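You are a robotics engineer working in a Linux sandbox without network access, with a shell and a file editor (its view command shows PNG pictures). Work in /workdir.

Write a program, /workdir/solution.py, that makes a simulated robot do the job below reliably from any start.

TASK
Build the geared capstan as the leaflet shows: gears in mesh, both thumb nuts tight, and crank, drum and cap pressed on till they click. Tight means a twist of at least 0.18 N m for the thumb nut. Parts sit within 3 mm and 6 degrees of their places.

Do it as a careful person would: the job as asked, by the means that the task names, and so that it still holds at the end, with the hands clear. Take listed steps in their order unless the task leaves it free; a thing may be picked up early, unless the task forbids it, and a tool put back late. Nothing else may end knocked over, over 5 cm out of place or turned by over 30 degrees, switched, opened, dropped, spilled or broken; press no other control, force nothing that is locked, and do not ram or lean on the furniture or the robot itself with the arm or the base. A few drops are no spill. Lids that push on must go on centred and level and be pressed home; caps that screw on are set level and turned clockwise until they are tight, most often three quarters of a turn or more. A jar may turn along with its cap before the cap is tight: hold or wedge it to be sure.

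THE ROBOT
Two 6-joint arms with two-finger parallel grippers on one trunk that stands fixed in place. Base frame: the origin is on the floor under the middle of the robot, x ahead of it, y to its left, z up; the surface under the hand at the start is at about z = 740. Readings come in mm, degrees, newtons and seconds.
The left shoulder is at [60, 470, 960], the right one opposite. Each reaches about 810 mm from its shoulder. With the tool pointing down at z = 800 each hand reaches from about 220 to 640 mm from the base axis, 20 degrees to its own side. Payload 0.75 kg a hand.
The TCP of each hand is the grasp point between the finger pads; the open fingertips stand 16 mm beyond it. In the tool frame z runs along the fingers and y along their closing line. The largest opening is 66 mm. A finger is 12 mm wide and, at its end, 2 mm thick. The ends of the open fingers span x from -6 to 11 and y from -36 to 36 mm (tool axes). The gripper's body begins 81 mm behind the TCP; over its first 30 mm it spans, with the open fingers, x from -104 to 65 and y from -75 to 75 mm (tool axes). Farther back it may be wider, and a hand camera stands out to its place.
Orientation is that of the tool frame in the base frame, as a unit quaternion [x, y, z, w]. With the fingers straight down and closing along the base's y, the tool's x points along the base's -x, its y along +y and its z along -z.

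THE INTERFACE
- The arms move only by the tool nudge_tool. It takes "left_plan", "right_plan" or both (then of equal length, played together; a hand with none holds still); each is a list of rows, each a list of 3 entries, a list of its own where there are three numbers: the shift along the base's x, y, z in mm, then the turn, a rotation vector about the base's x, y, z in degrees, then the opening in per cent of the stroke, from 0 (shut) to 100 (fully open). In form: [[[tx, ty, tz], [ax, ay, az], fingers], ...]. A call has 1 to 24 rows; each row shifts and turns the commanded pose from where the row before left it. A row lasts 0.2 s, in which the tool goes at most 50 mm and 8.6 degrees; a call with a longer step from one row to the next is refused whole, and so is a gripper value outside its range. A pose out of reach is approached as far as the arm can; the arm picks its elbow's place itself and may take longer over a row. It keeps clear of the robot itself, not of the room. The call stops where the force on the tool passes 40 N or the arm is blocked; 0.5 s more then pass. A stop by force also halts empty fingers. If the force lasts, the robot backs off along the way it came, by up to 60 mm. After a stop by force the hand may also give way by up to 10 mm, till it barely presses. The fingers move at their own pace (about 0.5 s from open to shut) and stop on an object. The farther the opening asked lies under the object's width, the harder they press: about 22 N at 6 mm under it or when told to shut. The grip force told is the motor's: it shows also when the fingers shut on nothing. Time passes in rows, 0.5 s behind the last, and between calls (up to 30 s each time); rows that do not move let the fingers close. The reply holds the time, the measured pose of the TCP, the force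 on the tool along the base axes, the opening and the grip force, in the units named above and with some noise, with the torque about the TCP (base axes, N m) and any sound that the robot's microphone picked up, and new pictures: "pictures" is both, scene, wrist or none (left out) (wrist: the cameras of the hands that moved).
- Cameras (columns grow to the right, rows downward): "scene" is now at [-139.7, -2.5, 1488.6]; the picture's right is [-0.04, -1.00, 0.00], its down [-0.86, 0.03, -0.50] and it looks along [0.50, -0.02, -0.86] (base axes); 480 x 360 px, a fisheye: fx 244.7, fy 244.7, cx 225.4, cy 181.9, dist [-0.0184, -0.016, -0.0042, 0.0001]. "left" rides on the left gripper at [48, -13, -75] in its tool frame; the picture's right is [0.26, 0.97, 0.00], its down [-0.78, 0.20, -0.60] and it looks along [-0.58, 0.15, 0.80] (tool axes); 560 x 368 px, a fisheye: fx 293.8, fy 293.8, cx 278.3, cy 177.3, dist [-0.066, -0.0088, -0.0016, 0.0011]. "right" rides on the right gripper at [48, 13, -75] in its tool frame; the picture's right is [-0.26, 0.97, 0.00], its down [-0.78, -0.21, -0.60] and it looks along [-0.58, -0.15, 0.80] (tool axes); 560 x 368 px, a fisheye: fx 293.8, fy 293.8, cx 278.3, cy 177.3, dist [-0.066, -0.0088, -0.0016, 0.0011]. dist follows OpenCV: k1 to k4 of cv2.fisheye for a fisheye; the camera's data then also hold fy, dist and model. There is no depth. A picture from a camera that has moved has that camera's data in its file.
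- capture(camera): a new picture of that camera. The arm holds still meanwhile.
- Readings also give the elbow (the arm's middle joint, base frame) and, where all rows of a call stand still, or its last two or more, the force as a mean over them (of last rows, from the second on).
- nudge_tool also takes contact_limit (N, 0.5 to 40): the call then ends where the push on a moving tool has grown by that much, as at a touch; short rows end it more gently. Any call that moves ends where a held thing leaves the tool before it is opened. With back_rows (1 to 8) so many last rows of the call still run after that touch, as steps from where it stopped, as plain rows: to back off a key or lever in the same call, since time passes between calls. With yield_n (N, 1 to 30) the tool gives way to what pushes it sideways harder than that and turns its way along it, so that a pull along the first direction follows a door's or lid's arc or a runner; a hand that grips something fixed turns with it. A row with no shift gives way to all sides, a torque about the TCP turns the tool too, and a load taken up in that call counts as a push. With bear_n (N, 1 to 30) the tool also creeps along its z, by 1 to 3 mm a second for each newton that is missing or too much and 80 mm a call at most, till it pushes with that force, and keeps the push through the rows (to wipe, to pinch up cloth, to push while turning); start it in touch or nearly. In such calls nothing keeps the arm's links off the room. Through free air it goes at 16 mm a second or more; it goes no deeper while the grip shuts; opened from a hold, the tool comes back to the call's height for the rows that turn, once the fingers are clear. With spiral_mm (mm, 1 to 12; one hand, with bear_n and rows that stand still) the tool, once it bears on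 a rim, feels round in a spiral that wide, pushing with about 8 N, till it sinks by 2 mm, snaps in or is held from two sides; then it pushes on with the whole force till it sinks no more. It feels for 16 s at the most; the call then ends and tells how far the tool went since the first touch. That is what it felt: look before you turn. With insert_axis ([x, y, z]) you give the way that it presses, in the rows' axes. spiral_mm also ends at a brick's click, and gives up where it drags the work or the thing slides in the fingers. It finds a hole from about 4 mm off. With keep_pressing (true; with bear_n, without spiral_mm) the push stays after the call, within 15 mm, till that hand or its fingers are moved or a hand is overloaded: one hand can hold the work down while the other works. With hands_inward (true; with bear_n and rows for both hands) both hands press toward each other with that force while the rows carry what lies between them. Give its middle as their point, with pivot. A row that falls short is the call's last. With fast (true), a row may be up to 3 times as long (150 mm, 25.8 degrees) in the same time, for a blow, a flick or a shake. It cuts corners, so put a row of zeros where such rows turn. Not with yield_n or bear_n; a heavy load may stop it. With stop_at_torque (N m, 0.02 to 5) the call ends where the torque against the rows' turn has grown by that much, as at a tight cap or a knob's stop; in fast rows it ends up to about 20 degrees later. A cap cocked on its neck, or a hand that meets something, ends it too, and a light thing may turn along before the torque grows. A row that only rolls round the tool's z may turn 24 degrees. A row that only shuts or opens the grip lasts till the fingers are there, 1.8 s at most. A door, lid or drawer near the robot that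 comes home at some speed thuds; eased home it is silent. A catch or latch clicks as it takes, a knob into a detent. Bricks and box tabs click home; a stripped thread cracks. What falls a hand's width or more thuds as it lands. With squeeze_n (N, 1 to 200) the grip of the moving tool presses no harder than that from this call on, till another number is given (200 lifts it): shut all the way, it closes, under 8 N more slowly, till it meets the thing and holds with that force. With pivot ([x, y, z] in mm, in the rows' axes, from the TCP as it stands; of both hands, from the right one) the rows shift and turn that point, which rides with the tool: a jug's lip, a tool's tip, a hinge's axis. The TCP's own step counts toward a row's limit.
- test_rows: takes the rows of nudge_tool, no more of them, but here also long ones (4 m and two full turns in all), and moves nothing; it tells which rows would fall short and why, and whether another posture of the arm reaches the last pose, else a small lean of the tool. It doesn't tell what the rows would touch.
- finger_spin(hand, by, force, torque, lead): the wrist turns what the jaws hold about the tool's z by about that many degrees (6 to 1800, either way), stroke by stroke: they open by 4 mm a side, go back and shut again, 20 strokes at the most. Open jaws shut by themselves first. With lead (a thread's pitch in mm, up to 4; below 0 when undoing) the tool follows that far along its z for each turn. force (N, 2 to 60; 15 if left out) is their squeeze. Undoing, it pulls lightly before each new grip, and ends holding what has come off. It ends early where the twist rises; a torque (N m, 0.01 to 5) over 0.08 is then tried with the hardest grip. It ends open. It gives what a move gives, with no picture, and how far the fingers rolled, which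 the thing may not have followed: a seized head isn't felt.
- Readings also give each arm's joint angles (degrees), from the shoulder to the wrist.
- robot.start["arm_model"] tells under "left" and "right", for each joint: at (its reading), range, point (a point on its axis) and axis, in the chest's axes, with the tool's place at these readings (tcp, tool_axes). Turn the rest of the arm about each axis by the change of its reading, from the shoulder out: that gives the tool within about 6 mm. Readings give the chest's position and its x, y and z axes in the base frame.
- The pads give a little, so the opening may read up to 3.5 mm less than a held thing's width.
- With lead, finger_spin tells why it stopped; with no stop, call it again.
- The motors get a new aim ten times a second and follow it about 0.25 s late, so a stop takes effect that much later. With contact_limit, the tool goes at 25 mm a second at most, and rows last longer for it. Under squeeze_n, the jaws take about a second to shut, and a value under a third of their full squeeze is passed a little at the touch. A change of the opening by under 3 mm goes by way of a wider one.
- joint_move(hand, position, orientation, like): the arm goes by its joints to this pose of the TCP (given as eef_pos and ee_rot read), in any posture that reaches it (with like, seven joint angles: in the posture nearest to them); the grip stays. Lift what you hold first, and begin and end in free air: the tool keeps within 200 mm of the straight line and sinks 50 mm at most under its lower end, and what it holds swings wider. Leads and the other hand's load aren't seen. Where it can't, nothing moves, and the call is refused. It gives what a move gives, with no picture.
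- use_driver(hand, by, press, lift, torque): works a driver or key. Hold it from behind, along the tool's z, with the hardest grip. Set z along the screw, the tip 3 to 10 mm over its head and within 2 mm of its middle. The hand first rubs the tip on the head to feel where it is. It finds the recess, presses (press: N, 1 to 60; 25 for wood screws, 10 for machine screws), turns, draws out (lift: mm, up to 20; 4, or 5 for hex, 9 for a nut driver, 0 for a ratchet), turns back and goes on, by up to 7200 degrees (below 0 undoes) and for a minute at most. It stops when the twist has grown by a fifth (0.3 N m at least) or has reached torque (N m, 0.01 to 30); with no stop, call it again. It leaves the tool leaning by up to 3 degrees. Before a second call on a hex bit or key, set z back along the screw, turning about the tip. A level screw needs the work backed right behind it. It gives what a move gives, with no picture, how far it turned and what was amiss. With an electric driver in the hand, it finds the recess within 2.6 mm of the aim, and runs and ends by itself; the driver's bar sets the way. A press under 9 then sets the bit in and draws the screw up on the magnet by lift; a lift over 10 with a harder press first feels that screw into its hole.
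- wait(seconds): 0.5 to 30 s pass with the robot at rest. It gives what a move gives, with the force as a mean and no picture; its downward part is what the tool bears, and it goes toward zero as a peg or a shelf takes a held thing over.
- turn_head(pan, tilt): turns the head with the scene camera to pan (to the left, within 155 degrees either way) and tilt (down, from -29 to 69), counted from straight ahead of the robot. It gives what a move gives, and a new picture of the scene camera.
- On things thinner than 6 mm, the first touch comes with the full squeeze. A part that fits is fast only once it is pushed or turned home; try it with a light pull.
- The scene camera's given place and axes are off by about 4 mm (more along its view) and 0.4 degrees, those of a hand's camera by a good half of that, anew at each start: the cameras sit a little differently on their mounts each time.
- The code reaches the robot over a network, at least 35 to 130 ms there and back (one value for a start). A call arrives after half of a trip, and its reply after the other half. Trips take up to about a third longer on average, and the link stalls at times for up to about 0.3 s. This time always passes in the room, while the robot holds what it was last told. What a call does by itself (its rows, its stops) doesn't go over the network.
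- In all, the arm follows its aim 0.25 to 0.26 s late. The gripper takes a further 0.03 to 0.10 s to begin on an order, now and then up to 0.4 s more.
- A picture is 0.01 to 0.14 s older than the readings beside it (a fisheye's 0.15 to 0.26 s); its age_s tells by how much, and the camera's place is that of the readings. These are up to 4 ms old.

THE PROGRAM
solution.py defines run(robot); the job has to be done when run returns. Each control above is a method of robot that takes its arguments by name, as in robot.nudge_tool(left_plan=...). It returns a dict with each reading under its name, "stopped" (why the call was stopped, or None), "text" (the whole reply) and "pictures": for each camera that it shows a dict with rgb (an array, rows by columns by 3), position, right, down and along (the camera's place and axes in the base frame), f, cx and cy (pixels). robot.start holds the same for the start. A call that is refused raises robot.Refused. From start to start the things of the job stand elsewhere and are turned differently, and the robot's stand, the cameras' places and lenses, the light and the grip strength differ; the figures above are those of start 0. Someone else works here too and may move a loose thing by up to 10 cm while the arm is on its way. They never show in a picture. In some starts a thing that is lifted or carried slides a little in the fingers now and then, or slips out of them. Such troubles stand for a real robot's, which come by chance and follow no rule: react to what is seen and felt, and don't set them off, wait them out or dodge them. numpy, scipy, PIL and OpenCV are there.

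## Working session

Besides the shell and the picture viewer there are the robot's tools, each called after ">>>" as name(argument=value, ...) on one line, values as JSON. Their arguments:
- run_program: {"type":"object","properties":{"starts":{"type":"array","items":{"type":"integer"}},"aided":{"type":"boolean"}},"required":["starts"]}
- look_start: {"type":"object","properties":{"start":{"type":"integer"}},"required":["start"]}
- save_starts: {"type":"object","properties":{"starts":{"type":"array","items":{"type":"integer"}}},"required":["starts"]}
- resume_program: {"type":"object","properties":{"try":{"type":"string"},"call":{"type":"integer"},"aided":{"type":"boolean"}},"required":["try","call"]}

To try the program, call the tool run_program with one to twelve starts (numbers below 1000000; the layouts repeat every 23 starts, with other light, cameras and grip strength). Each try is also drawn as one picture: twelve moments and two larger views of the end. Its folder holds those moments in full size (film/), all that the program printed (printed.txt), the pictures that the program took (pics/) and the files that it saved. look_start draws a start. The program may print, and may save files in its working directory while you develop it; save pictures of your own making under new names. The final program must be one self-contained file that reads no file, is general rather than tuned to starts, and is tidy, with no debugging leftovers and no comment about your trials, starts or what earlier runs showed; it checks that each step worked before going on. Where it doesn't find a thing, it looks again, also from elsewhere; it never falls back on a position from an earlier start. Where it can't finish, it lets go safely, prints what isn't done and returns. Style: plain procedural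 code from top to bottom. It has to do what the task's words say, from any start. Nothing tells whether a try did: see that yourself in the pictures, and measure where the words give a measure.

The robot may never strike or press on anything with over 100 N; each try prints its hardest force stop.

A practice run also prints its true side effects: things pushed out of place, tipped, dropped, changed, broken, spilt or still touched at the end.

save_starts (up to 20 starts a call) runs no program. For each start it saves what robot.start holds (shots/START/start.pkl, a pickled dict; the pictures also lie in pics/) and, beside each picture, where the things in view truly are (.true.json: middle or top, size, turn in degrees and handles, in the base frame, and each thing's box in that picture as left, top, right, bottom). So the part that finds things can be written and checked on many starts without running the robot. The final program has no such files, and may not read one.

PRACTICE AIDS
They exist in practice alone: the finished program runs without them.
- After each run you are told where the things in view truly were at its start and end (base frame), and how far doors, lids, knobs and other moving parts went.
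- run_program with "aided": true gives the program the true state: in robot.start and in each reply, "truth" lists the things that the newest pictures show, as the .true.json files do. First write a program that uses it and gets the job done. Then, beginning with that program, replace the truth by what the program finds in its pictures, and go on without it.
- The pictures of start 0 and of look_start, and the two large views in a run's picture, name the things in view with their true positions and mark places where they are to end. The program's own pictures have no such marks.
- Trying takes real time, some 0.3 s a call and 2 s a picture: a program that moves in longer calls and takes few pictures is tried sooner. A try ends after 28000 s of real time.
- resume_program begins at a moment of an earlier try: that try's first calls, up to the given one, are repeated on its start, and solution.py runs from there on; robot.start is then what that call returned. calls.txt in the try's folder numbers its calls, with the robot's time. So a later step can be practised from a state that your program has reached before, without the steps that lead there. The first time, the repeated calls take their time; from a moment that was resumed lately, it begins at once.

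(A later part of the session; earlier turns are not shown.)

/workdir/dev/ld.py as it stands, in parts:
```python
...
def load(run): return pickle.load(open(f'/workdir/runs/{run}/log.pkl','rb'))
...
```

```bash
cd /workdir; cat dev/x_common.py dev/x_full.py; cat dev/dv.py dev/show.py dev/mont.py dev/ld.py
```

```text
# ======== dev only
import pickle, time, copy
np.set_printoptions(precision=2, suppress=True, linewidth=170)
def dev_job(robot):
    job = Record(robot=robot, arms=[new_arm(n, robot.start) for n in ("left", "right")], tag='', LOG=[], truth={}, n=0)
    out = open('notes.txt', 'w')
    def note(*a): print('[%d]' % job.n, *[round(x, 2) if isinstance(x, float) else x for x in a], file=out, flush=True)
    def log(control, arguments, reply):
        job.n += 1
        job.LOG.append((job.tag, dict(reply, control=control, arguments=arguments, n=job.n, arms=[dict(error=a.error.copy(), mount=a.mount.copy(), lag=a.lag.copy()) for a in job.arms])))
    job.note, job.log = note, log
    return job
def truths(reply):
    return [t for t in reply.get('truth') or []]
def dump(job, **extra):
    pickle.dump(job.LOG, open('log.pkl', 'wb'))
    pickle.dump(dict(arms=[dict(vars(a), held=None) for a in job.arms], plate=job.plate.frame, **extra), open('end.pkl', 'wb'))
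def merged(*replies):
    T = []
    for r in replies:
        T += [t for t in truths(r) if not any(u['name'] == t['name'] and length(np.subtract(u['centre'], t['centre'])) < 5 for u in T)]
    return T
KIND={'drive pinion':'pinion','double gear':'blue gear','output gear':'output gear','short spacer':'short spacer','long spacer':'long spacer','bridge pillar':'pillar','bridge bar':'bridge bar','thumb nut':'thumb nut','hand crank':'crank','capstan drum':'drum','drum cap':'cap','capstan bedplate':'bedplate','capstan leaflet':'leaflet'}
D6 = np.r_[1, 1, 1, DEG, DEG, DEG]
def checkpoint(job):
    state = {k: v for k, v in vars(job).items() if k not in ('robot', 'note', 'log', 'LOG')}
    pickle.dump(state, open('state_%d.pkl' % job.n, 'wb')); job.note('checkpoint')
def restore(robot, path):
    job = dev_job(robot); vars(job).update(pickle.load(open(path, 'rb')))
    for arm in job.arms: read_arm(arm, robot.start)
    return job
def aided_start(robot):
    job = dev_job(robot); job.things, job.clutter = [], []
    for arm in job.arms:
        move(job, arm, pose(arm.shoulder + [210, -30 * arm.side, 70], tool_axes(0)), 35)
    job.tag = 'scene'
    r = play(job, job.arms[0], [row(job.arms[0])], pictures='scene')
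    T = job.T = merged(robot.start, r); n = 0
    for t in T:
        if t['name'] in KIND:
            k = KIND[t['name']]
            if k == 'blue gear':
                n += 1; k = k if n == 1 else 'yellow gear'
            job.things.append(Record(name=k, frame=on_table(*t['centre'][:2], (t['yaw'] + 90) * DEG), seat=None))
        else: job.clutter.append((*t['centre'][:2], np.hypot(*t['size'][:2]) / 2, t['size'][2]))
    job.plate = named(job, 'bedplate')[0]
    if not named(job, 'leaflet'): job.things.append(Record(name='leaflet', frame=job.plate.frame @ pose((275, 40, 0))))
    job.tag = 'cal'
    calibrate(job)
    checkpoint(job)
    return job
def named(job, name): return [t for t in job.things if t.name == name]
def true_of(reply, part):
    c = [t for t in truths(reply) if KIND.get(t['name']) == part.name.replace('yellow', 'blue')]
    t = min(c, key=lambda t: length(t['centre'][:2] - part.frame[:2, 3])) if c else None
    return t and (t['centre'], t['foot_top_z'], t['tilt'], t['yaw'])
def say(job, arm, reply, what, target=None):
    t = true_tool(arm)
    job.note(what, 'foot' if target is not None else 'tcp', (carry(inverse(target), (t @ arm.grip)[:3, 3]) if target is not None else t[:3, 3]), 'F', reply[arm.name + '_wrist_force'], 'w', arm.width, reply['stopped'] or '')
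def aided_more(job):
    job.builder = job.arms[0]
    c = job.plate.frame[:3, 3]
    job.table_spots = np.array([(x, y, TABLE) for x in np.arange(c[0] - 195, 700, 12) for y in np.arange(-300, c[1] + 420, 12)])
    for t in job.things: t.seat = getattr(t, 'seat', None)
    if length(named(job, 'blue gear')[0].frame[:2, 3] - job.builder.shoulder[:2]) > length(named(job, 'yellow gear')[0].frame[:2, 3] - job.builder.shoulder[:2]):
        a, b = named(job, 'blue gear')[0], named(job, 'yellow gear')[0]; a.name, b.name = b.name, a.name
def local(job, part): return carry(inverse(job.plate.frame), part.frame[:3, 3])
def tell(job, arm, r, what):
    extra = [l for l in r['text'].split('\n') if not l.startswith(('left_', 'right_', 'chest', 'head', 'clock', 'left joints', 'truth', 'stopped'))]
    job.note(what, 't', r['clock'], local(job, arm.held) if arm.held else true_tool(arm)[:3, 3], 'F', r[arm.name + '_wrist_force'], 'M', r[arm.name + '_moment'], 'w', arm.width, (r['stopped'] or '')[:100], str(extra)[:300])
def hook(job):
    out = open('notes.txt', 'w'); job.LOG = []; job.n = getattr(job, 'n', 0); job.tag = getattr(job, 'tag', '')
    def note(*a): print('[%d]' % job.n, *[round(x, 2) if isinstance(x, float) else x for x in a], file=out, flush=True)
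    def log(control, arguments, reply):
        job.n += 1
        job.LOG.append((job.tag, dict(reply, control=control, arguments=arguments, n=job.n, arms=[dict(error=a.error.copy(), mount=a.mount.copy(), lag=a.lag.copy()) for a in job.arms],
                                      things=[(t.name, t.frame, t.seat) for t in job.things] if reply.get('pictures') else None)))
        heard = [l for l in reply['text'].split('\n') if l.startswith('heard')]
        if (heard and heard != ['heard: snap']) or (reply.get('stopped') and 'stop_at_torque' not in arguments): note('!!', heard, reply.get('stopped'))
    def mark():
        state = {k: v for k, v in vars(job).items() if k not in ('robot', 'note', 'log', 'LOG', 'mark')}
        pickle.dump(state, open('state_%d.pkl' % job.n, 'wb')); note('checkpoint')
    job.note, job.log, job.mark = note, log, mark
    return job
RESUME = None
def run(robot):
    job = new_job(robot)
    if RESUME:
        vars(job).update(pickle.load(open(RESUME, 'rb')))
        for arm in job.arms: read_arm(arm, robot.start)
    hook(job)
    try:
        if not RESUME: job.step = 0; job.tag = 'ready'; get_ready(job)
        while job.step < len(STEPS):
            job.tag = STEPS[job.step][0]; job.note('=====', job.tag, job.LOG[-1][1]['clock'] if job.LOG else '')
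            if not job.builder.held: job.mark()
            do_step(job, *STEPS[job.step])
            look(job, job.builder)
            job.step += 1
        park(job, job.builder)
    except Trouble as e:
        job.note('TROUBLE', e); print(job.tag, e)
        for arm in job.arms: look(job, arm)
    finally: dump(job)
from show import *; from ld import *
import pickle,time
np.set_printoptions(precision=2,suppress=True,linewidth=170)
ST=pickle.load(open('/workdir/shots/8/start.pkl','rb'))
KIND={'drive pinion':'pinion','double gear':'blue gear','output gear':'output gear','short spacer':'short spacer','long spacer':'long spacer','bridge pillar':'pillar','bridge bar':'bridge bar','thumb nut':'thumb nut','hand crank':'crank','capstan drum':'drum','drum cap':'cap','capstan bedplate':'bedplate'}
def end(run): return pickle.load(open(f'/workdir/runs/{run}/end.pkl','rb'))
def views(run,test=lambda t:True,final=True):
    E=end(run) if final else None; out=[]
    for t,c,p,r in pics(run):
        if c=='scene' or not test(t): continue
        arm=new_arm(c,ST); a=(E['arms'] if final else r['arms'])[c=='right']; arm.error=a['error']; arm.mount=a['mount']; read_arm(arm,r)
        v=hand_view(arm,p); v.tag=t; v.reply=r; v.rgb=p['rgb']; out.append(v)
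    return out
import numpy as np, cv2
from sol import *
from mont import mont
def overlay(view, items, box=None, sc=2, gamma=1):
    """items: list of (thing or (points,vectors,frame), colour)"""
    im=np.clip(255*(view.image[...,::-1]/255)**gamma,0,255).astype(np.uint8).copy()
    im[view.blind]=(im[view.blind]*0.8+np.array([0,0,25])).astype(np.uint8)
    im=cv2.resize(im,None,fx=sc,fy=sc,interpolation=cv2.INTER_CUBIC)
    for it,col in items:
        if isinstance(it,tuple): p,v,f=it
        else: p,v=outline(view,it); f=it.frame
        for u in project(view,carry(f,p)):
            if np.all(np.abs(u)<2000): cv2.circle(im,tuple(np.round(((u+.5)*sc-.5)*16).astype(int)),10,col,-1,cv2.LINE_AA,4)
    if box is not None:
        c,h=box; c=np.round(np.array(c)*sc).astype(int); h=int(h*sc)
        im=cv2.copyMakeBorder(im,h,h,h,h,0); c=np.clip(c,0,[im.shape[1]-2*h,im.shape[0]-2*h]); im=im[c[1]:c[1]+2*h,c[0]:c[0]+2*h]
    return cv2.rotate(im,cv2.ROTATE_180)
import sys,cv2,numpy as np
def mont(imgs,cols,scale=1,out='/workdir/dev/v.png',labels=None):
    ims=[]
    for k,i in enumerate(imgs):
        if isinstance(i,str): i=cv2.imread(i)
        i=cv2.resize(i,None,fx=scale,fy=scale,interpolation=cv2.INTER_CUBIC if scale>1 else cv2.INTER_AREA)
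        if labels: cv2.putText(i,str(labels[k]),(4,14),0,0.45,(0,255,255),1,cv2.LINE_AA)
        ims.append(i)
    H=max(i.shape[0] for i in ims); W=max(i.shape[1] for i in ims)
    rows=(len(ims)+cols-1)//cols
    o=np.zeros((rows*H,cols*W,3),np.uint8)
    for k,i in enumerate(ims): o[k//cols*H:k//cols*H+i.shape[0],k%cols*W:k%cols*W+i.shape[1]]=i
    cv2.imwrite(out,o)
import pickle,numpy as np,cv2
def load(run): return pickle.load(open(f'/workdir/runs/{run}/log.pkl','rb'))
def pics(run,tags=None):
    o=[]
    for t,r in load(run):
        for c,p in (r.get('pictures') or {}).items():
            if tags is None or t in tags: o.append((t,c,p,r))
    return o
def bgr(p,rot=True):
    i=np.ascontiguousarray(p['rgb'][...,::-1])
    return cv2.rotate(i,cv2.ROTATE_180) if rot else i
```

```bash
cd /workdir; ls runs | tail -20; for s in 24 29 34; do echo == $s; grep -n -A200 '===== thumb nut' runs/023_start$s/notes.txt | cut -c1-220 | head -90 | tail -n +1 | grep -v -e hover -e 'at grasp' | head -50; done
```

```text
018_start0
019_start0
020_start0
021_start0
022_start23
022_start24
022_start25
022_start26
022_start27
022_start28
022_start29
022_start30
022_start31
022_start32
022_start33
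022_start34
023_start24
023_start26
023_start29
023_start34
== 24
172:[329] ===== thumb nut 572.6
173-[329] checkpoint
176-[339] width 25.0
177-[343] held thumb nut 0.7 [-0.85 -0.39  1.8   0.13  1.53 -2.03]
178-[345] set down thumb nut [269.7  -31.04 737.43] 0.13 1.5
181-[355] width 25.0
182-[358] held thumb nut 0.72 [-1.22  0.38  1.78 -0.22  0.07  1.87]
183-[358] plate 0.92 476.52 [-0.08 -0.26 -0.64 -0.02 -0.09  0.02]
184-[362] checkpoint
185-[363] seek t 637.0 [  0.02 101.23  67.52] F [-3.8, 3.2, 3.5] M [-0.07, -0.14, 0.07] w 25.0  []
186-[364] seek t 639.6 [-0.43 99.58 66.35] F [1.7, -1.4, 1.4] M [-0.16, -0.21, -0.04] w 25.0  []
187-[365] nut down t 642.3 [-0.22 98.63 58.47] F [4.9, -5.7, 3.3] M [0.07, -0.03, 0.1] w 25.0  []
188-[366] stroke 79.87 79.87 [-0.12, -0.02, 0.21] [6.7, -5.5, -11.0] 24.6 [ -0.58 100.39  60.81]  []
189-[372] stroke 263.51 183.64 [-0.07, 0.03, 0.16] [7.0, -3.4, 0.0] 25.0 [ -0.23 101.19  62.61]  []
190-[378] stroke 447.62 184.11 [-0.03, -0.24, 0.02] [7.0, -2.8, -0.6] 25.0 [  0.12 100.61  61.15]  []
191-[385] stroke 631.19 183.57 [0.19, -0.02, 0.09] [8.4, -5.6, -3.7] 25.0 [  0.74 101.58  61.68]  []
192-[390] stroke 815.18 183.99 [-0.06, 0.0, 0.13] [11.6, -5.9, -5.7] 25.0 [  0.6  100.93  60.29]  []
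193-[395] stroke 998.84 183.66 [0.12, 0.25, 0.12] [10.4, -5.7, -4.3] 24.6 [  0.55 101.17  59.74]  []
194-[401] stroke 1182.76 183.91 [-0.21, -0.08, 0.13] [6.1, -4.0, -5.7] 24.3 [  0.55 101.03  59.5 ]  []
195-[408] stroke 1366.08 183.32 [-0.19, -0.21, 0.13] [5.7, -2.7, -7.0] 24.6 [  0.61 101.1   58.76]  []
196-[414] stroke 1549.21 183.14 [0.11, 0.21, 0.14] [10.4, -5.8, -1.0] 24.6 [  0.75 101.37  58.61]  []
197-[420] stroke 1732.9 183.69 [0.13, 0.21, 0.12] [11.6, -7.6, 0.7] 25.0 [  0.49 101.5   58.06]  []
198-[426] stroke 1916.75 183.86 [0.01, 0.11, 0.15] [8.2, -5.5, 0.3] 25.0 [  0.72 101.54  58.61]  []
199-[433] stroke 2100.44 183.69 [-0.04, 0.15, 0.18] [10.6, -6.6, -6.8] 25.0 [-3.17 99.71 54.56]  []
200-[440] stroke 2203.12 102.68 [-0.01, 0.03, -0.33] [2.0, -0.5, 0.5] 24.6 [  0.56 100.61  57.75] stopped in row 15 (left hand): the torque grew by the amount []
201-[447] stroke 2259.01 55.89 [-0.07, -0.21, 0.24] [-7.5, 4.3, 9.3] 22.1 [-7.49 98.2  58.08]  []
202-[454] stroke 2278.54 19.53 [0.06, 0.15, -0.22] [3.3, -2.0, 1.1] 24.6 [-0.9  99.27 60.23] stopped in row 5 (left hand): the torque grew by the amount  []
203-[461] stroke 2333.43 54.89 [-0.09, -0.26, 0.44] [-11.1, 6.1, 8.8] 23.0 [-6.18 98.34 57.74]  []
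204-[468] stroke 2402.52 69.09 [-0.23, -0.11, -0.22] [-1.0, 0.8, 1.8] 20.2 [ -7.47 101.44  57.13] stopped in row 11 (left hand): the torque grew by the amount []
205-[475] stroke 2432.94 30.42 [0.17, 0.11, -0.55] [-2.1, 1.2, 2.3] 22.1 [-4.45 96.15 58.58] stopped in row 5 (left hand): the torque grew by the amount  []
206-[482] stroke 2486.17 53.22 [0.13, 0.11, -0.14] [1.3, -1.5, 1.3] 0.0 [-7.5  94.15 56.43] stopped in row 7 (left hand): the held thing left the tool;  []
207:[486] ===== thumb nut 878.6
208-[486] checkpoint
211-[497] width 25.0
212-[500] held thumb nut 0.85 [-0.88 -0.48  1.45  0.26 -0.12 -2.85]
213-[502] set down thumb nut [311.44 -10.13 738.33] 0.22 1.5
216-[512] width 24.6
217-[515] held thumb nut 0.77 [-1.31  0.57  1.42 -0.23  4.24  3.76]
218-[515] plate 0.99 284.55 [ 6.42  3.26  0.4   0.19 -0.19 -2.84]
219-[517] checkpoint
220-[518] seek t 934.2 [ -1.44 -98.83  67.71] F [5.4, -8.8, 8.2] M [0.12, 0.03, 0.06] w 24.6  []
221-[519] seek t 936.8 [ -0.54 -99.81  67.15] F [-5.5, 5.0, 3.8] M [-0.18, -0.26, 0.07] w 24.6  []
222-[520] seek t 939.5 [  -0.65 -100.58   63.96] F [6.6, -7.4, 1.9] M [-0.1, 0.01, -0.08] w 24.6  []
223-[521] nut down t 942.1 [  -0.17 -101.24   59.28] F [3.2, -4.5, 5.4] M [-0.24, -0.2, -0.08] w 24.3  []
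224-[522] stroke 91.32 91.32 [0.33, 0.0, 0.09] [12.4, -16.8, -4.5] 24.3 [ -2.3  -99.62  60.66]  []
225-[528] stroke 274.8 183.48 [0.18, 0.19, 0.17] [13.0, -15.7, -0.8] 24.6 [ -0.36 -99.63  62.64]  []
226-[534] stroke 458.68 183.88 [0.16, 0.21, 0.14] [12.6, -14.4, 0.1] 24.6 [ -0.02 -99.46  62.37]  []
227-[539] stroke 642.47 183.79 [0.28, 0.1, 0.11] [14.2, -16.8, -2.5] 24.6 [  0.21 -99.83  61.15]  []
228-[545] stroke 826.02 183.55 [0.1, 0.18, 0.15] [13.5, -14.9, -1.1] 24.6 [  0.23 -99.87  61.73]  []
229-[549] stroke 1009.87 183.85 [0.13, 0.16, 0.13] [13.5, -16.8, -0.5] 25.0 [   0.08 -100.34   60.69]  []
== 29
174:[348] ===== thumb nut 605.6
175-[348] checkpoint
178-[357] width 24.7
179-[360] held thumb nut 0.56 [ 0.22 -0.13 -0.39  0.03  0.35 -0.69]
180-[362] set down thumb nut [420.97  69.7  739.36] 0.13 1.5
183-[372] width 25.0
184-[375] held thumb nut 0.67 [-1.41  0.14  2.02 -0.09 -0.24  0.48]
185-[375] plate 0.99 447.44 [-0.49 -1.49 -0.58 -0.05 -0.15  0.07]
186-[377] checkpoint
187-[378] seek t 660.6 [-1.01 99.87 66.69] F [1.8, -2.5, 4.2] M [0.1, 0.05, 0.11] w 25.0  []
188-[379] nut down t 663.2 [-0.78 99.66 59.  ] F [-0.1, -0.8, 2.2] M [-0.13, -0.27, -0.19] w 24.8  []
189-[380] stroke 71.2 71.2 [0.0, -0.09, 0.11] [10.0, -4.7, -6.9] 24.8 [ -0.05 101.43  62.52]  []
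190-[384] stroke 254.68 183.48 [-0.12, -0.32, 0.16] [3.4, -0.5, 0.3] 24.8 [ -0.29 101.46  62.65]  []
191-[390] stroke 438.13 183.45 [-0.01, -0.02, 0.19] [11.6, -3.1, -1.7] 24.7 [ -0.07 101.82  62.05]  []
192-[397] stroke 621.2 183.07 [0.06, -0.08, 0.1] [6.3, -1.2, -3.7] 24.4 [ -0.11 102.41  61.75]  []
193-[404] stroke 804.05 182.85 [0.14, 0.31, 0.12] [14.2, -3.8, -4.6] 24.2 [  0.21 102.27  59.36]  []
194-[411] stroke 987.06 183.01 [-0.01, -0.07, 0.21] [8.4, -1.9, -2.1] 24.4 [  0.27 101.89  60.56]  []
195-[417] stroke 1170.07 183.02 [0.0, -0.11, 0.1] [11.7, -3.1, 0.7] 24.5 [  0.09 101.55  60.01]  []
196-[424] stroke 1353.21 183.13 [0.0, 0.0, 0.14] [13.3, -2.8, -4.3] 24.6 [  1.18 102.63  58.81]  []
197-[431] stroke 1536.01 182.8 [-0.03, 0.0, 0.1] [14.4, -4.8, -5.4] 24.8 [  0.36 103.24  57.72]  []
198-[438] stroke 1718.67 182.66 [-0.07, -0.2, 0.12] [9.1, -1.5, 0.1] 25.0 [  0.6  102.71  58.55]  []
199-[445] stroke 1901.13 182.46 [0.02, -0.04, 0.18] [11.0, -2.7, -0.2] 24.7 [ -0.3  103.13  58.01]  []
200-[451] stroke 2084.2 183.06 [-0.01, 0.24, 0.18] [13.0, -4.4, -3.5] 24.4 [  0.51 102.73  57.2 ]  []
201-[457] stroke 2170.44 86.24 [-0.1, 0.1, -0.32] [0.7, 0.2, 0.3] 24.2 [ -0.45 101.65  57.56] stopped in row 13 (left hand): the torque grew by the amount []
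202-[464] stroke 2211.97 41.53 [-0.2, -0.04, -0.55] [1.2, 0.1, 0.8] 23.3 [-6.22 95.32 57.08] stopped in row 6 (left hand): the torque grew by the amount  []
203-[471] stroke 2255.89 43.91 [-0.1, -0.08, -0.33] [-0.5, 0.7, -0.2] 23.3 [-5.55 95.88 58.56] stopped in row 7 (left hand): the torque grew by the amount  []
204:[475] ===== thumb nut 874.6
205-[475] checkpoint
207-[478] views 198 [('left', array([386., -39., 934.])), ('left', array([295., -51., 934.])), ('left', array([ 343., -110.,  950.])), ('right', array([ 260., -193.,  917.]))]
208-[487] is thumb nut 0.53 [ 393.74 -109.32]
211-[496] width 24.5
212-[499] held thumb nut 0.81 [ 0.22 -0.44  0.74  0.28  0.4   0.95]
213-[501] set down thumb nut [328.7   -1.51 736.67] 0.36 1.5
216-[515] width 24.8
217-[518] held thumb nut 0.75 [-0.8   0.38  2.1  -0.31  2.93  3.06]
218-[518] plate 1.0 261.51 [ 1.68  2.17  0.02  0.12 -0.05 -0.36]
219-[523] checkpoint
220-[524] seek t 964.4 [  -0.95 -100.32   67.69] F [-2.0, 0.6, 4.2] M [0.1, 0.01, -0.13] w 24.8  []
221-[525] seek t 967.0 [  -1.1  -100.57   62.11] F [9.7, -8.9, 1.9] M [0.13, 0.03, 0.12] w 24.8  []
222-[526] nut down t 969.6 [  -0.84 -101.01   59.28] F [13.0, -10.9, 6.4] M [0.0, 0.17, -0.03] w 24.7  []
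223-[527] stroke 87.69 87.69 [-0.04, -0.09, 0.18] [5.1, -3.4, -6.2] 24.7 [ -0.3  -99.87  63.35]  []
224-[534] stroke 271.15 183.45 [0.09, 0.15, 0.14] [17.7, -14.0, -0.1] 24.4 [  -1.88 -100.72   62.3 ]  []
225-[541] stroke 454.43 183.29 [0.07, 0.03, 0.14] [17.2, -13.4, 0.3] 24.2 [  -1.92 -100.11   61.29]  []
226-[548] stroke 637.6 183.17 [-0.02, -0.11, 0.18] [2.9, -2.0, -3.2] 24.2 [  -2.04 -100.77   62.02]  []
227-[554] stroke 820.6 182.99 [0.18, 0.1, 0.16] [16.7, -12.5, -0.5] 24.4 [  -1.93 -101.11   60.26]  []
228-[560] stroke 1004.52 183.92 [-0.14, -0.25, 0.16] [-6.8, 3.9, -5.0] 24.4 [  -1.65 -100.34   60.49]  []
229-[565] stroke 1188.66 184.14 [-0.09, -0.14, 0.17] [7.3, -5.2, -1.7] 24.6 [  -2.07 -101.1    60.29]  []
230-[572] stroke 1372.48 183.82 [-0.12, -0.28, 0.13] [1.8, -1.6, -5.4] 24.7 [  -1.6  -101.48   59.57]  []
231-[577] stroke 1556.19 183.71 [-0.14, -0.03, 0.19] [14.6, -12.0, 0.0] 25.0 [  -1.23 -100.76   57.9 ]  []
232-[584] stroke 1739.88 183.7 [0.06, 0.24, 0.12] [17.8, -13.3, 0.0] 24.8 [  -1.48 -101.02   57.84]  []
== 34
169:[339] ===== thumb nut 560.6
170-[339] checkpoint
173-[347] width 24.6
174-[350] held thumb nut 0.67 [-0.73 -0.41  1.52  0.26  1.46 -0.33]
175-[352] set down thumb nut [329.83  -1.49 738.47] 0.15 1.5
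178-[363] width 24.4
179-[366] held thumb nut 0.74 [-0.15  0.28  0.16 -0.1   0.5   0.52]
180-[366] plate 0.9 455.58 [-0.74 -0.   -1.01  0.04 -0.03  0.06]
181-[371] checkpoint
182-[372] seek t 616.7 [-0.39 99.73 66.2 ] F [4.2, -3.2, 4.8] M [0.1, 0.06, -0.12] w 24.4  []
183-[373] nut down t 619.3 [-0.3  98.36 58.42] F [-4.4, 3.0, 2.1] M [-0.21, -0.31, -0.03] w 24.4  []
184-[374] stroke 73.19 73.19 [0.03, 0.04, 0.12] [3.6, -3.4, -5.5] 24.4 [ -1.28 100.15  62.17]  []
185-[380] stroke 256.56 183.37 [-0.09, -0.27, 0.15] [4.4, -1.2, -4.7] 24.6 [ -0.32 100.69  63.25]  []
186-[387] stroke 439.99 183.43 [0.06, -0.01, 0.12] [10.8, -5.9, -4.3] 24.4 [-1.57 99.58 59.94]  []
187-[393] stroke 623.74 183.75 [-0.01, -0.12, 0.09] [2.9, -1.0, -0.6] 24.4 [ -0.12 101.27  60.81]  []
188-[399] stroke 807.13 183.38 [0.14, 0.3, 0.1] [10.5, -5.2, 0.1] 24.4 [  0.62 101.31  61.  ]  []
189-[406] stroke 990.15 183.02 [0.06, 0.01, 0.06] [10.8, -4.6, -2.9] 24.6 [  0.65 100.85  60.59]  []
190-[411] stroke 1172.92 182.76 [0.04, -0.09, 0.08] [5.9, -3.2, 0.5] 24.4 [-0.42 99.92 59.71]  []
191-[415] stroke 1356.26 183.34 [-0.17, -0.09, 0.16] [8.8, -3.5, 0.5] 24.4 [  0.02 101.4   58.42]  []
192-[422] stroke 1539.82 183.57 [0.17, 0.37, 0.11] [11.2, -4.4, -0.4] 24.4 [  1.34 102.93  60.27]  []
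193-[429] stroke 1722.88 183.06 [0.0, -0.2, 0.08] [7.3, -4.3, -6.1] 24.4 [  0.38 101.3   57.19]  []
194-[435] stroke 1906.86 183.98 [-0.05, -0.07, 0.14] [9.1, -4.9, -2.8] 24.4 [  0.41 102.12  57.45]  []
195-[442] stroke 2090.2 183.35 [-0.17, -0.12, 0.13] [5.8, -2.7, -0.4] 24.6 [  0.69 101.31  58.87]  []
196-[448] stroke 2220.8 130.6 [0.08, 0.09, -0.24] [1.6, 0.8, 0.1] 24.6 [  0.46 101.21  56.83] stopped in row 18 (left hand): the torque grew by the amount []
197-[455] stroke 2276.54 55.73 [-0.05, 0.11, 0.33] [-15.7, 7.9, 8.1] 21.6 [-6.52 97.06 58.34]  []
198-[462] stroke 2291.23 14.69 [0.1, -0.07, -0.25] [1.1, 0.5, -0.9] 24.6 [  1.07 101.07  59.56] stopped in row 4 (left hand): the torque grew by the amount  []
199-[469] stroke 2346.39 55.16 [-0.01, 0.03, 0.22] [-4.8, 2.5, 7.4] 22.3 [-6.27 98.25 57.32]  []
200-[476] stroke 2395.14 48.75 [-0.06, 0.2, -0.38] [1.4, -0.3, 1.8] 22.8 [-6.48 97.63 57.51] stopped in row 8 (left hand): the torque grew by the amount  []
201-[483] stroke 2447.43 52.3 [-0.02, 0.08, -0.56] [2.1, -0.4, 0.1] 23.2 [-5.75 98.   58.17] stopped in row 7 (left hand): the torque grew by the amount  []
202-[490] stroke 2472.64 25.21 [0.09, 0.07, -0.59] [1.3, 0.0, 1.7] 22.5 [-2.95 94.74 59.78] stopped in row 4 (left hand): the torque grew by the amount  []
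203:[494] ===== thumb nut 852.6
204-[494] checkpoint
207-[501] width 24.6
208-[504] held thumb nut 0.82 [ 0.23 -0.39  0.93  0.13  1.12  0.97]
209-[506] set down thumb nut [290.38 -20.69 737.97] 0.17 1.5
212-[517] width 24.8
213-[520] held thumb nut 0.78 [ 0.21  0.38 -0.39 -0.41  1.54  0.01]
214-[520] plate 0.99 256.66 [ 3.11  2.13  0.79  0.08 -0.12 -0.67]
215-[525] checkpoint
216-[526] seek t 903.8 [   0.17 -100.26   67.19] F [-10.7, 10.9, 3.6] M [-0.05, -0.19, 0.02] w 24.8  []
217-[527] seek t 906.4 [  -0.62 -101.     61.55] F [-4.5, 3.6, -2.4] M [-0.32, -0.21, 0.09] w 24.8  []
218-[528] stroke 91.72 91.72 [-0.15, -0.15, 0.1] [-9.9, 8.7, -8.6] 24.8 [ -3.42 -99.26  62.26]  []
219-[535] stroke 274.66 182.95 [0.09, 0.2, 0.16] [15.0, -17.7, -2.0] 24.6 [  -0.11 -100.81   62.88]  []
220-[540] stroke 457.9 183.23 [0.0, -0.02, 0.09] [13.5, -14.8, -3.0] 24.4 [  -0.08 -100.4    62.36]  []
221-[546] stroke 641.2 183.3 [-0.04, -0.02, 0.13] [9.0, -9.8, -3.7] 24.4 [  -0.93 -101.26   61.97]  []
222-[550] stroke 824.33 183.12 [-0.12, 0.04, 0.15] [13.5, -15.5, -0.5] 24.4 [  -1.53 -101.5    60.52]  []
223-[557] stroke 1007.71 183.38 [0.22, 0.22, 0.15] [13.8, -17.7, -0.7] 24.4 [  -2.58 -102.33   59.89]  []
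224-[563] stroke 1191.37 183.66 [-0.18, -0.12, 0.15] [-1.1, 0.6, -0.6] 24.4 [  -2.9  -101.04   59.2 ]  []
225-[570] stroke 1375.39 184.02 [-0.18, -0.17, 0.13] [1.8, -3.0, -3.6] 24.4 [  -3.54 -101.9    59.37]  []
226-[575] stroke 1558.63 183.24 [0.21, 0.14, 0.12] [15.9, -18.6, -3.3] 24.4 [  -1.97 -102.59   58.27]  []
```

```bash
cd /workdir/dev; ls ../runs/023_start34 | head -60; cat ../runs/023_start34/printed.txt | head; python3 - <<'E'
from ld import *
L=load('023_start34')
for t,r in L[::-1]:
    if r.get('truth'):
        for x in r['truth']: print(x)
        print(r['text'][:1500])
        break
E
```

```text
calls.txt
end.pkl
film
film.png
log.pkl
notes.txt
pics
printed.txt
solution.py
state_103.pkl
state_116.pkl
state_126.pkl
state_142.pkl
state_150.pkl
state_180.pkl
state_189.pkl
state_220.pkl
state_228.pkl
state_262.pkl
state_268.pkl
state_282.pkl
state_292.pkl
state_308.pkl
state_318.pkl
state_332.pkl
state_339.pkl
state_371.pkl
state_494.pkl
state_525.pkl
state_649.pkl
state_66.pkl
state_686.pkl
state_693.pkl
state_723.pkl
state_730.pkl
state_748.pkl
state_80.pkl
state_93.pkl
{'name': 'drive pinion', 'centre': [487.0, 179.0, 778.0], 'size': [27.0, 27.0, 53.0], 'yaw': 119.0, 'tilt': 0, 'foot_top_z': [752.0, 805.0]}
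{'name': 'double gear', 'centre': [477.0, 144.0, 762.0], 'size': [51.0, 51.0, 21.0], 'yaw': -52.0, 'tilt': 0, 'foot_top_z': [752.0, 773.0]}
{'name': 'double gear', 'centre': [466.0, 110.0, 773.0], 'size': [51.0, 51.0, 21.0], 'yaw': -93.0, 'tilt': 0, 'foot_top_z': [763.0, 784.0]}
{'name': 'output gear', 'centre': [455.0, 75.0, 789.0], 'size': [51.0, 51.0, 31.0], 'yaw': 23.0, 'tilt': 0, 'foot_top_z': [774.0, 805.0]}
{'name': 'bridge pillar', 'centre': [441.0, 32.0, 769.0], 'size': [16.0, 15.0, 34.0], 'yaw': 78.0, 'tilt': 0, 'foot_top_z': [752.0, 786.0]}
{'name': 'bridge bar', 'centre': [471.0, 128.0, 790.0], 'size': [232.0, 30.0, 9.0], 'yaw': -107.0, 'tilt': 0, 'foot_top_z': [786.0, 795.0]}
{'name': 'thumb nut', 'centre': [501.0, 222.0, 802.0], 'size': [26.0, 26.0, 14.0], 'yaw': -61.0, 'tilt': 0, 'foot_top_z': [795.0, 809.0]}
{'name': 'thumb nut', 'centre': [441.0, 31.0, 802.0], 'size': [26.0, 26.0, 14.0], 'yaw': 157.0, 'tilt': 0, 'foot_top_z': [795.0, 809.0]}
{'name': 'hand crank', 'centre': [487.0, 179.0, 812.0], 'size': [40.0, 40.0, 29.0], 'yaw': 116.0, 'tilt': 0, 'foot_top_z': [797.0, 826.0]}
{'name': 'capstan drum', 'centre': [455.0, 75.0, 820.0], 'size': [38.0, 38.0, 46.0], 'yaw': 174.0, 'tilt': 0, 'foot_top_z': [797.0, 843.0]}
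{'name': 'drum cap', 'centre': [455.0, 75.0, 844.0], 'size': [22.0, 22.0, 16.0], 'yaw': -76.0, 'tilt': 0, 'foot_top_z': [836.0, 852.0]}
{'name': 'steering servo', 'centre': [315.0, -450.0, 753.0], 'size': [26.0, 14.0, 27.0], 'yaw': -82.0, 'tilt': 0, 'foot_top_z': [740.0, 767.0]}
{'name': 'launch motor', 'centre': [320.0, -361.0, 750.0], 'size': [45.0, 24.0, 20.0], 'yaw': -96.0, 'tilt': 0, 'foot_top_z': [740.0, 760.0]}
{'name': 'trim weight', 'centre': [395.0, -465.0, 748.0], 'size': [18.0, 34.0, 16.0], 'yaw': -95.0, 'tilt': 0, 'foot_top_z': [740.0, 756.0]}
{'name': 'launch battery', 'centre': [395.0, -370.0, 750.0], 'size': [56.0, 30.0, 20.0], 'yaw': -86.0, 'tilt': 0, 'foot_top_z': [740.0, 760.0]}
{'name': 'main deck', 'centre': [345.0, -635.0, 758.0], 'size': [202.0, 88.0, 37.0], 'yaw': -88.0, 'tilt': 0, 'foot_top_z': [740.0, 777.0]}
clock: 1304.6
left_eef_pos: [267.2, 432.5, 1031.2]
left_ee_rot: [-0.008, 1.0, -0.014, 0.011]
left_wrist_force: [6.2, -2.0, 2.7]
left_moment: [-0.06, -0.11, -0.14]
left_width: 33.8
left_grip_force: 0.1
left_joint angles: [9.0, -29.2, 0.0, 123.0, 1.4, 84.6, 9.6]
left_elbow: [-32.9, 485.0, 1251.0]
right_eef_pos: [265.1, -447.4, 1029.0]
right_ee_rot: [-0.019, 1.0, -0.019, -0.005]
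right_wrist_force: [-0.2, 1.1, 0.3]
right_moment: [0.03, 0.0, -0.02]
right_width: 45.5
right_grip_force: 0.2
right_joint angles: [8.4, -28.3, 0.0, 122.8, -2.2, 86.4, 6.2]
right_elbow: [-29.1, -483.0, 1252.0]
left joints allow a turn about the tool's z of: [180.0, -160.0]
chest position: [0.0, 0.0, 959.9]
chest axes: [[1.0, 0.0, 0.0], [0.0, 1.0, 0.0], [0.0, 0.0, 1.0]]
head pan, tilt: [7.9, 55.0]
```

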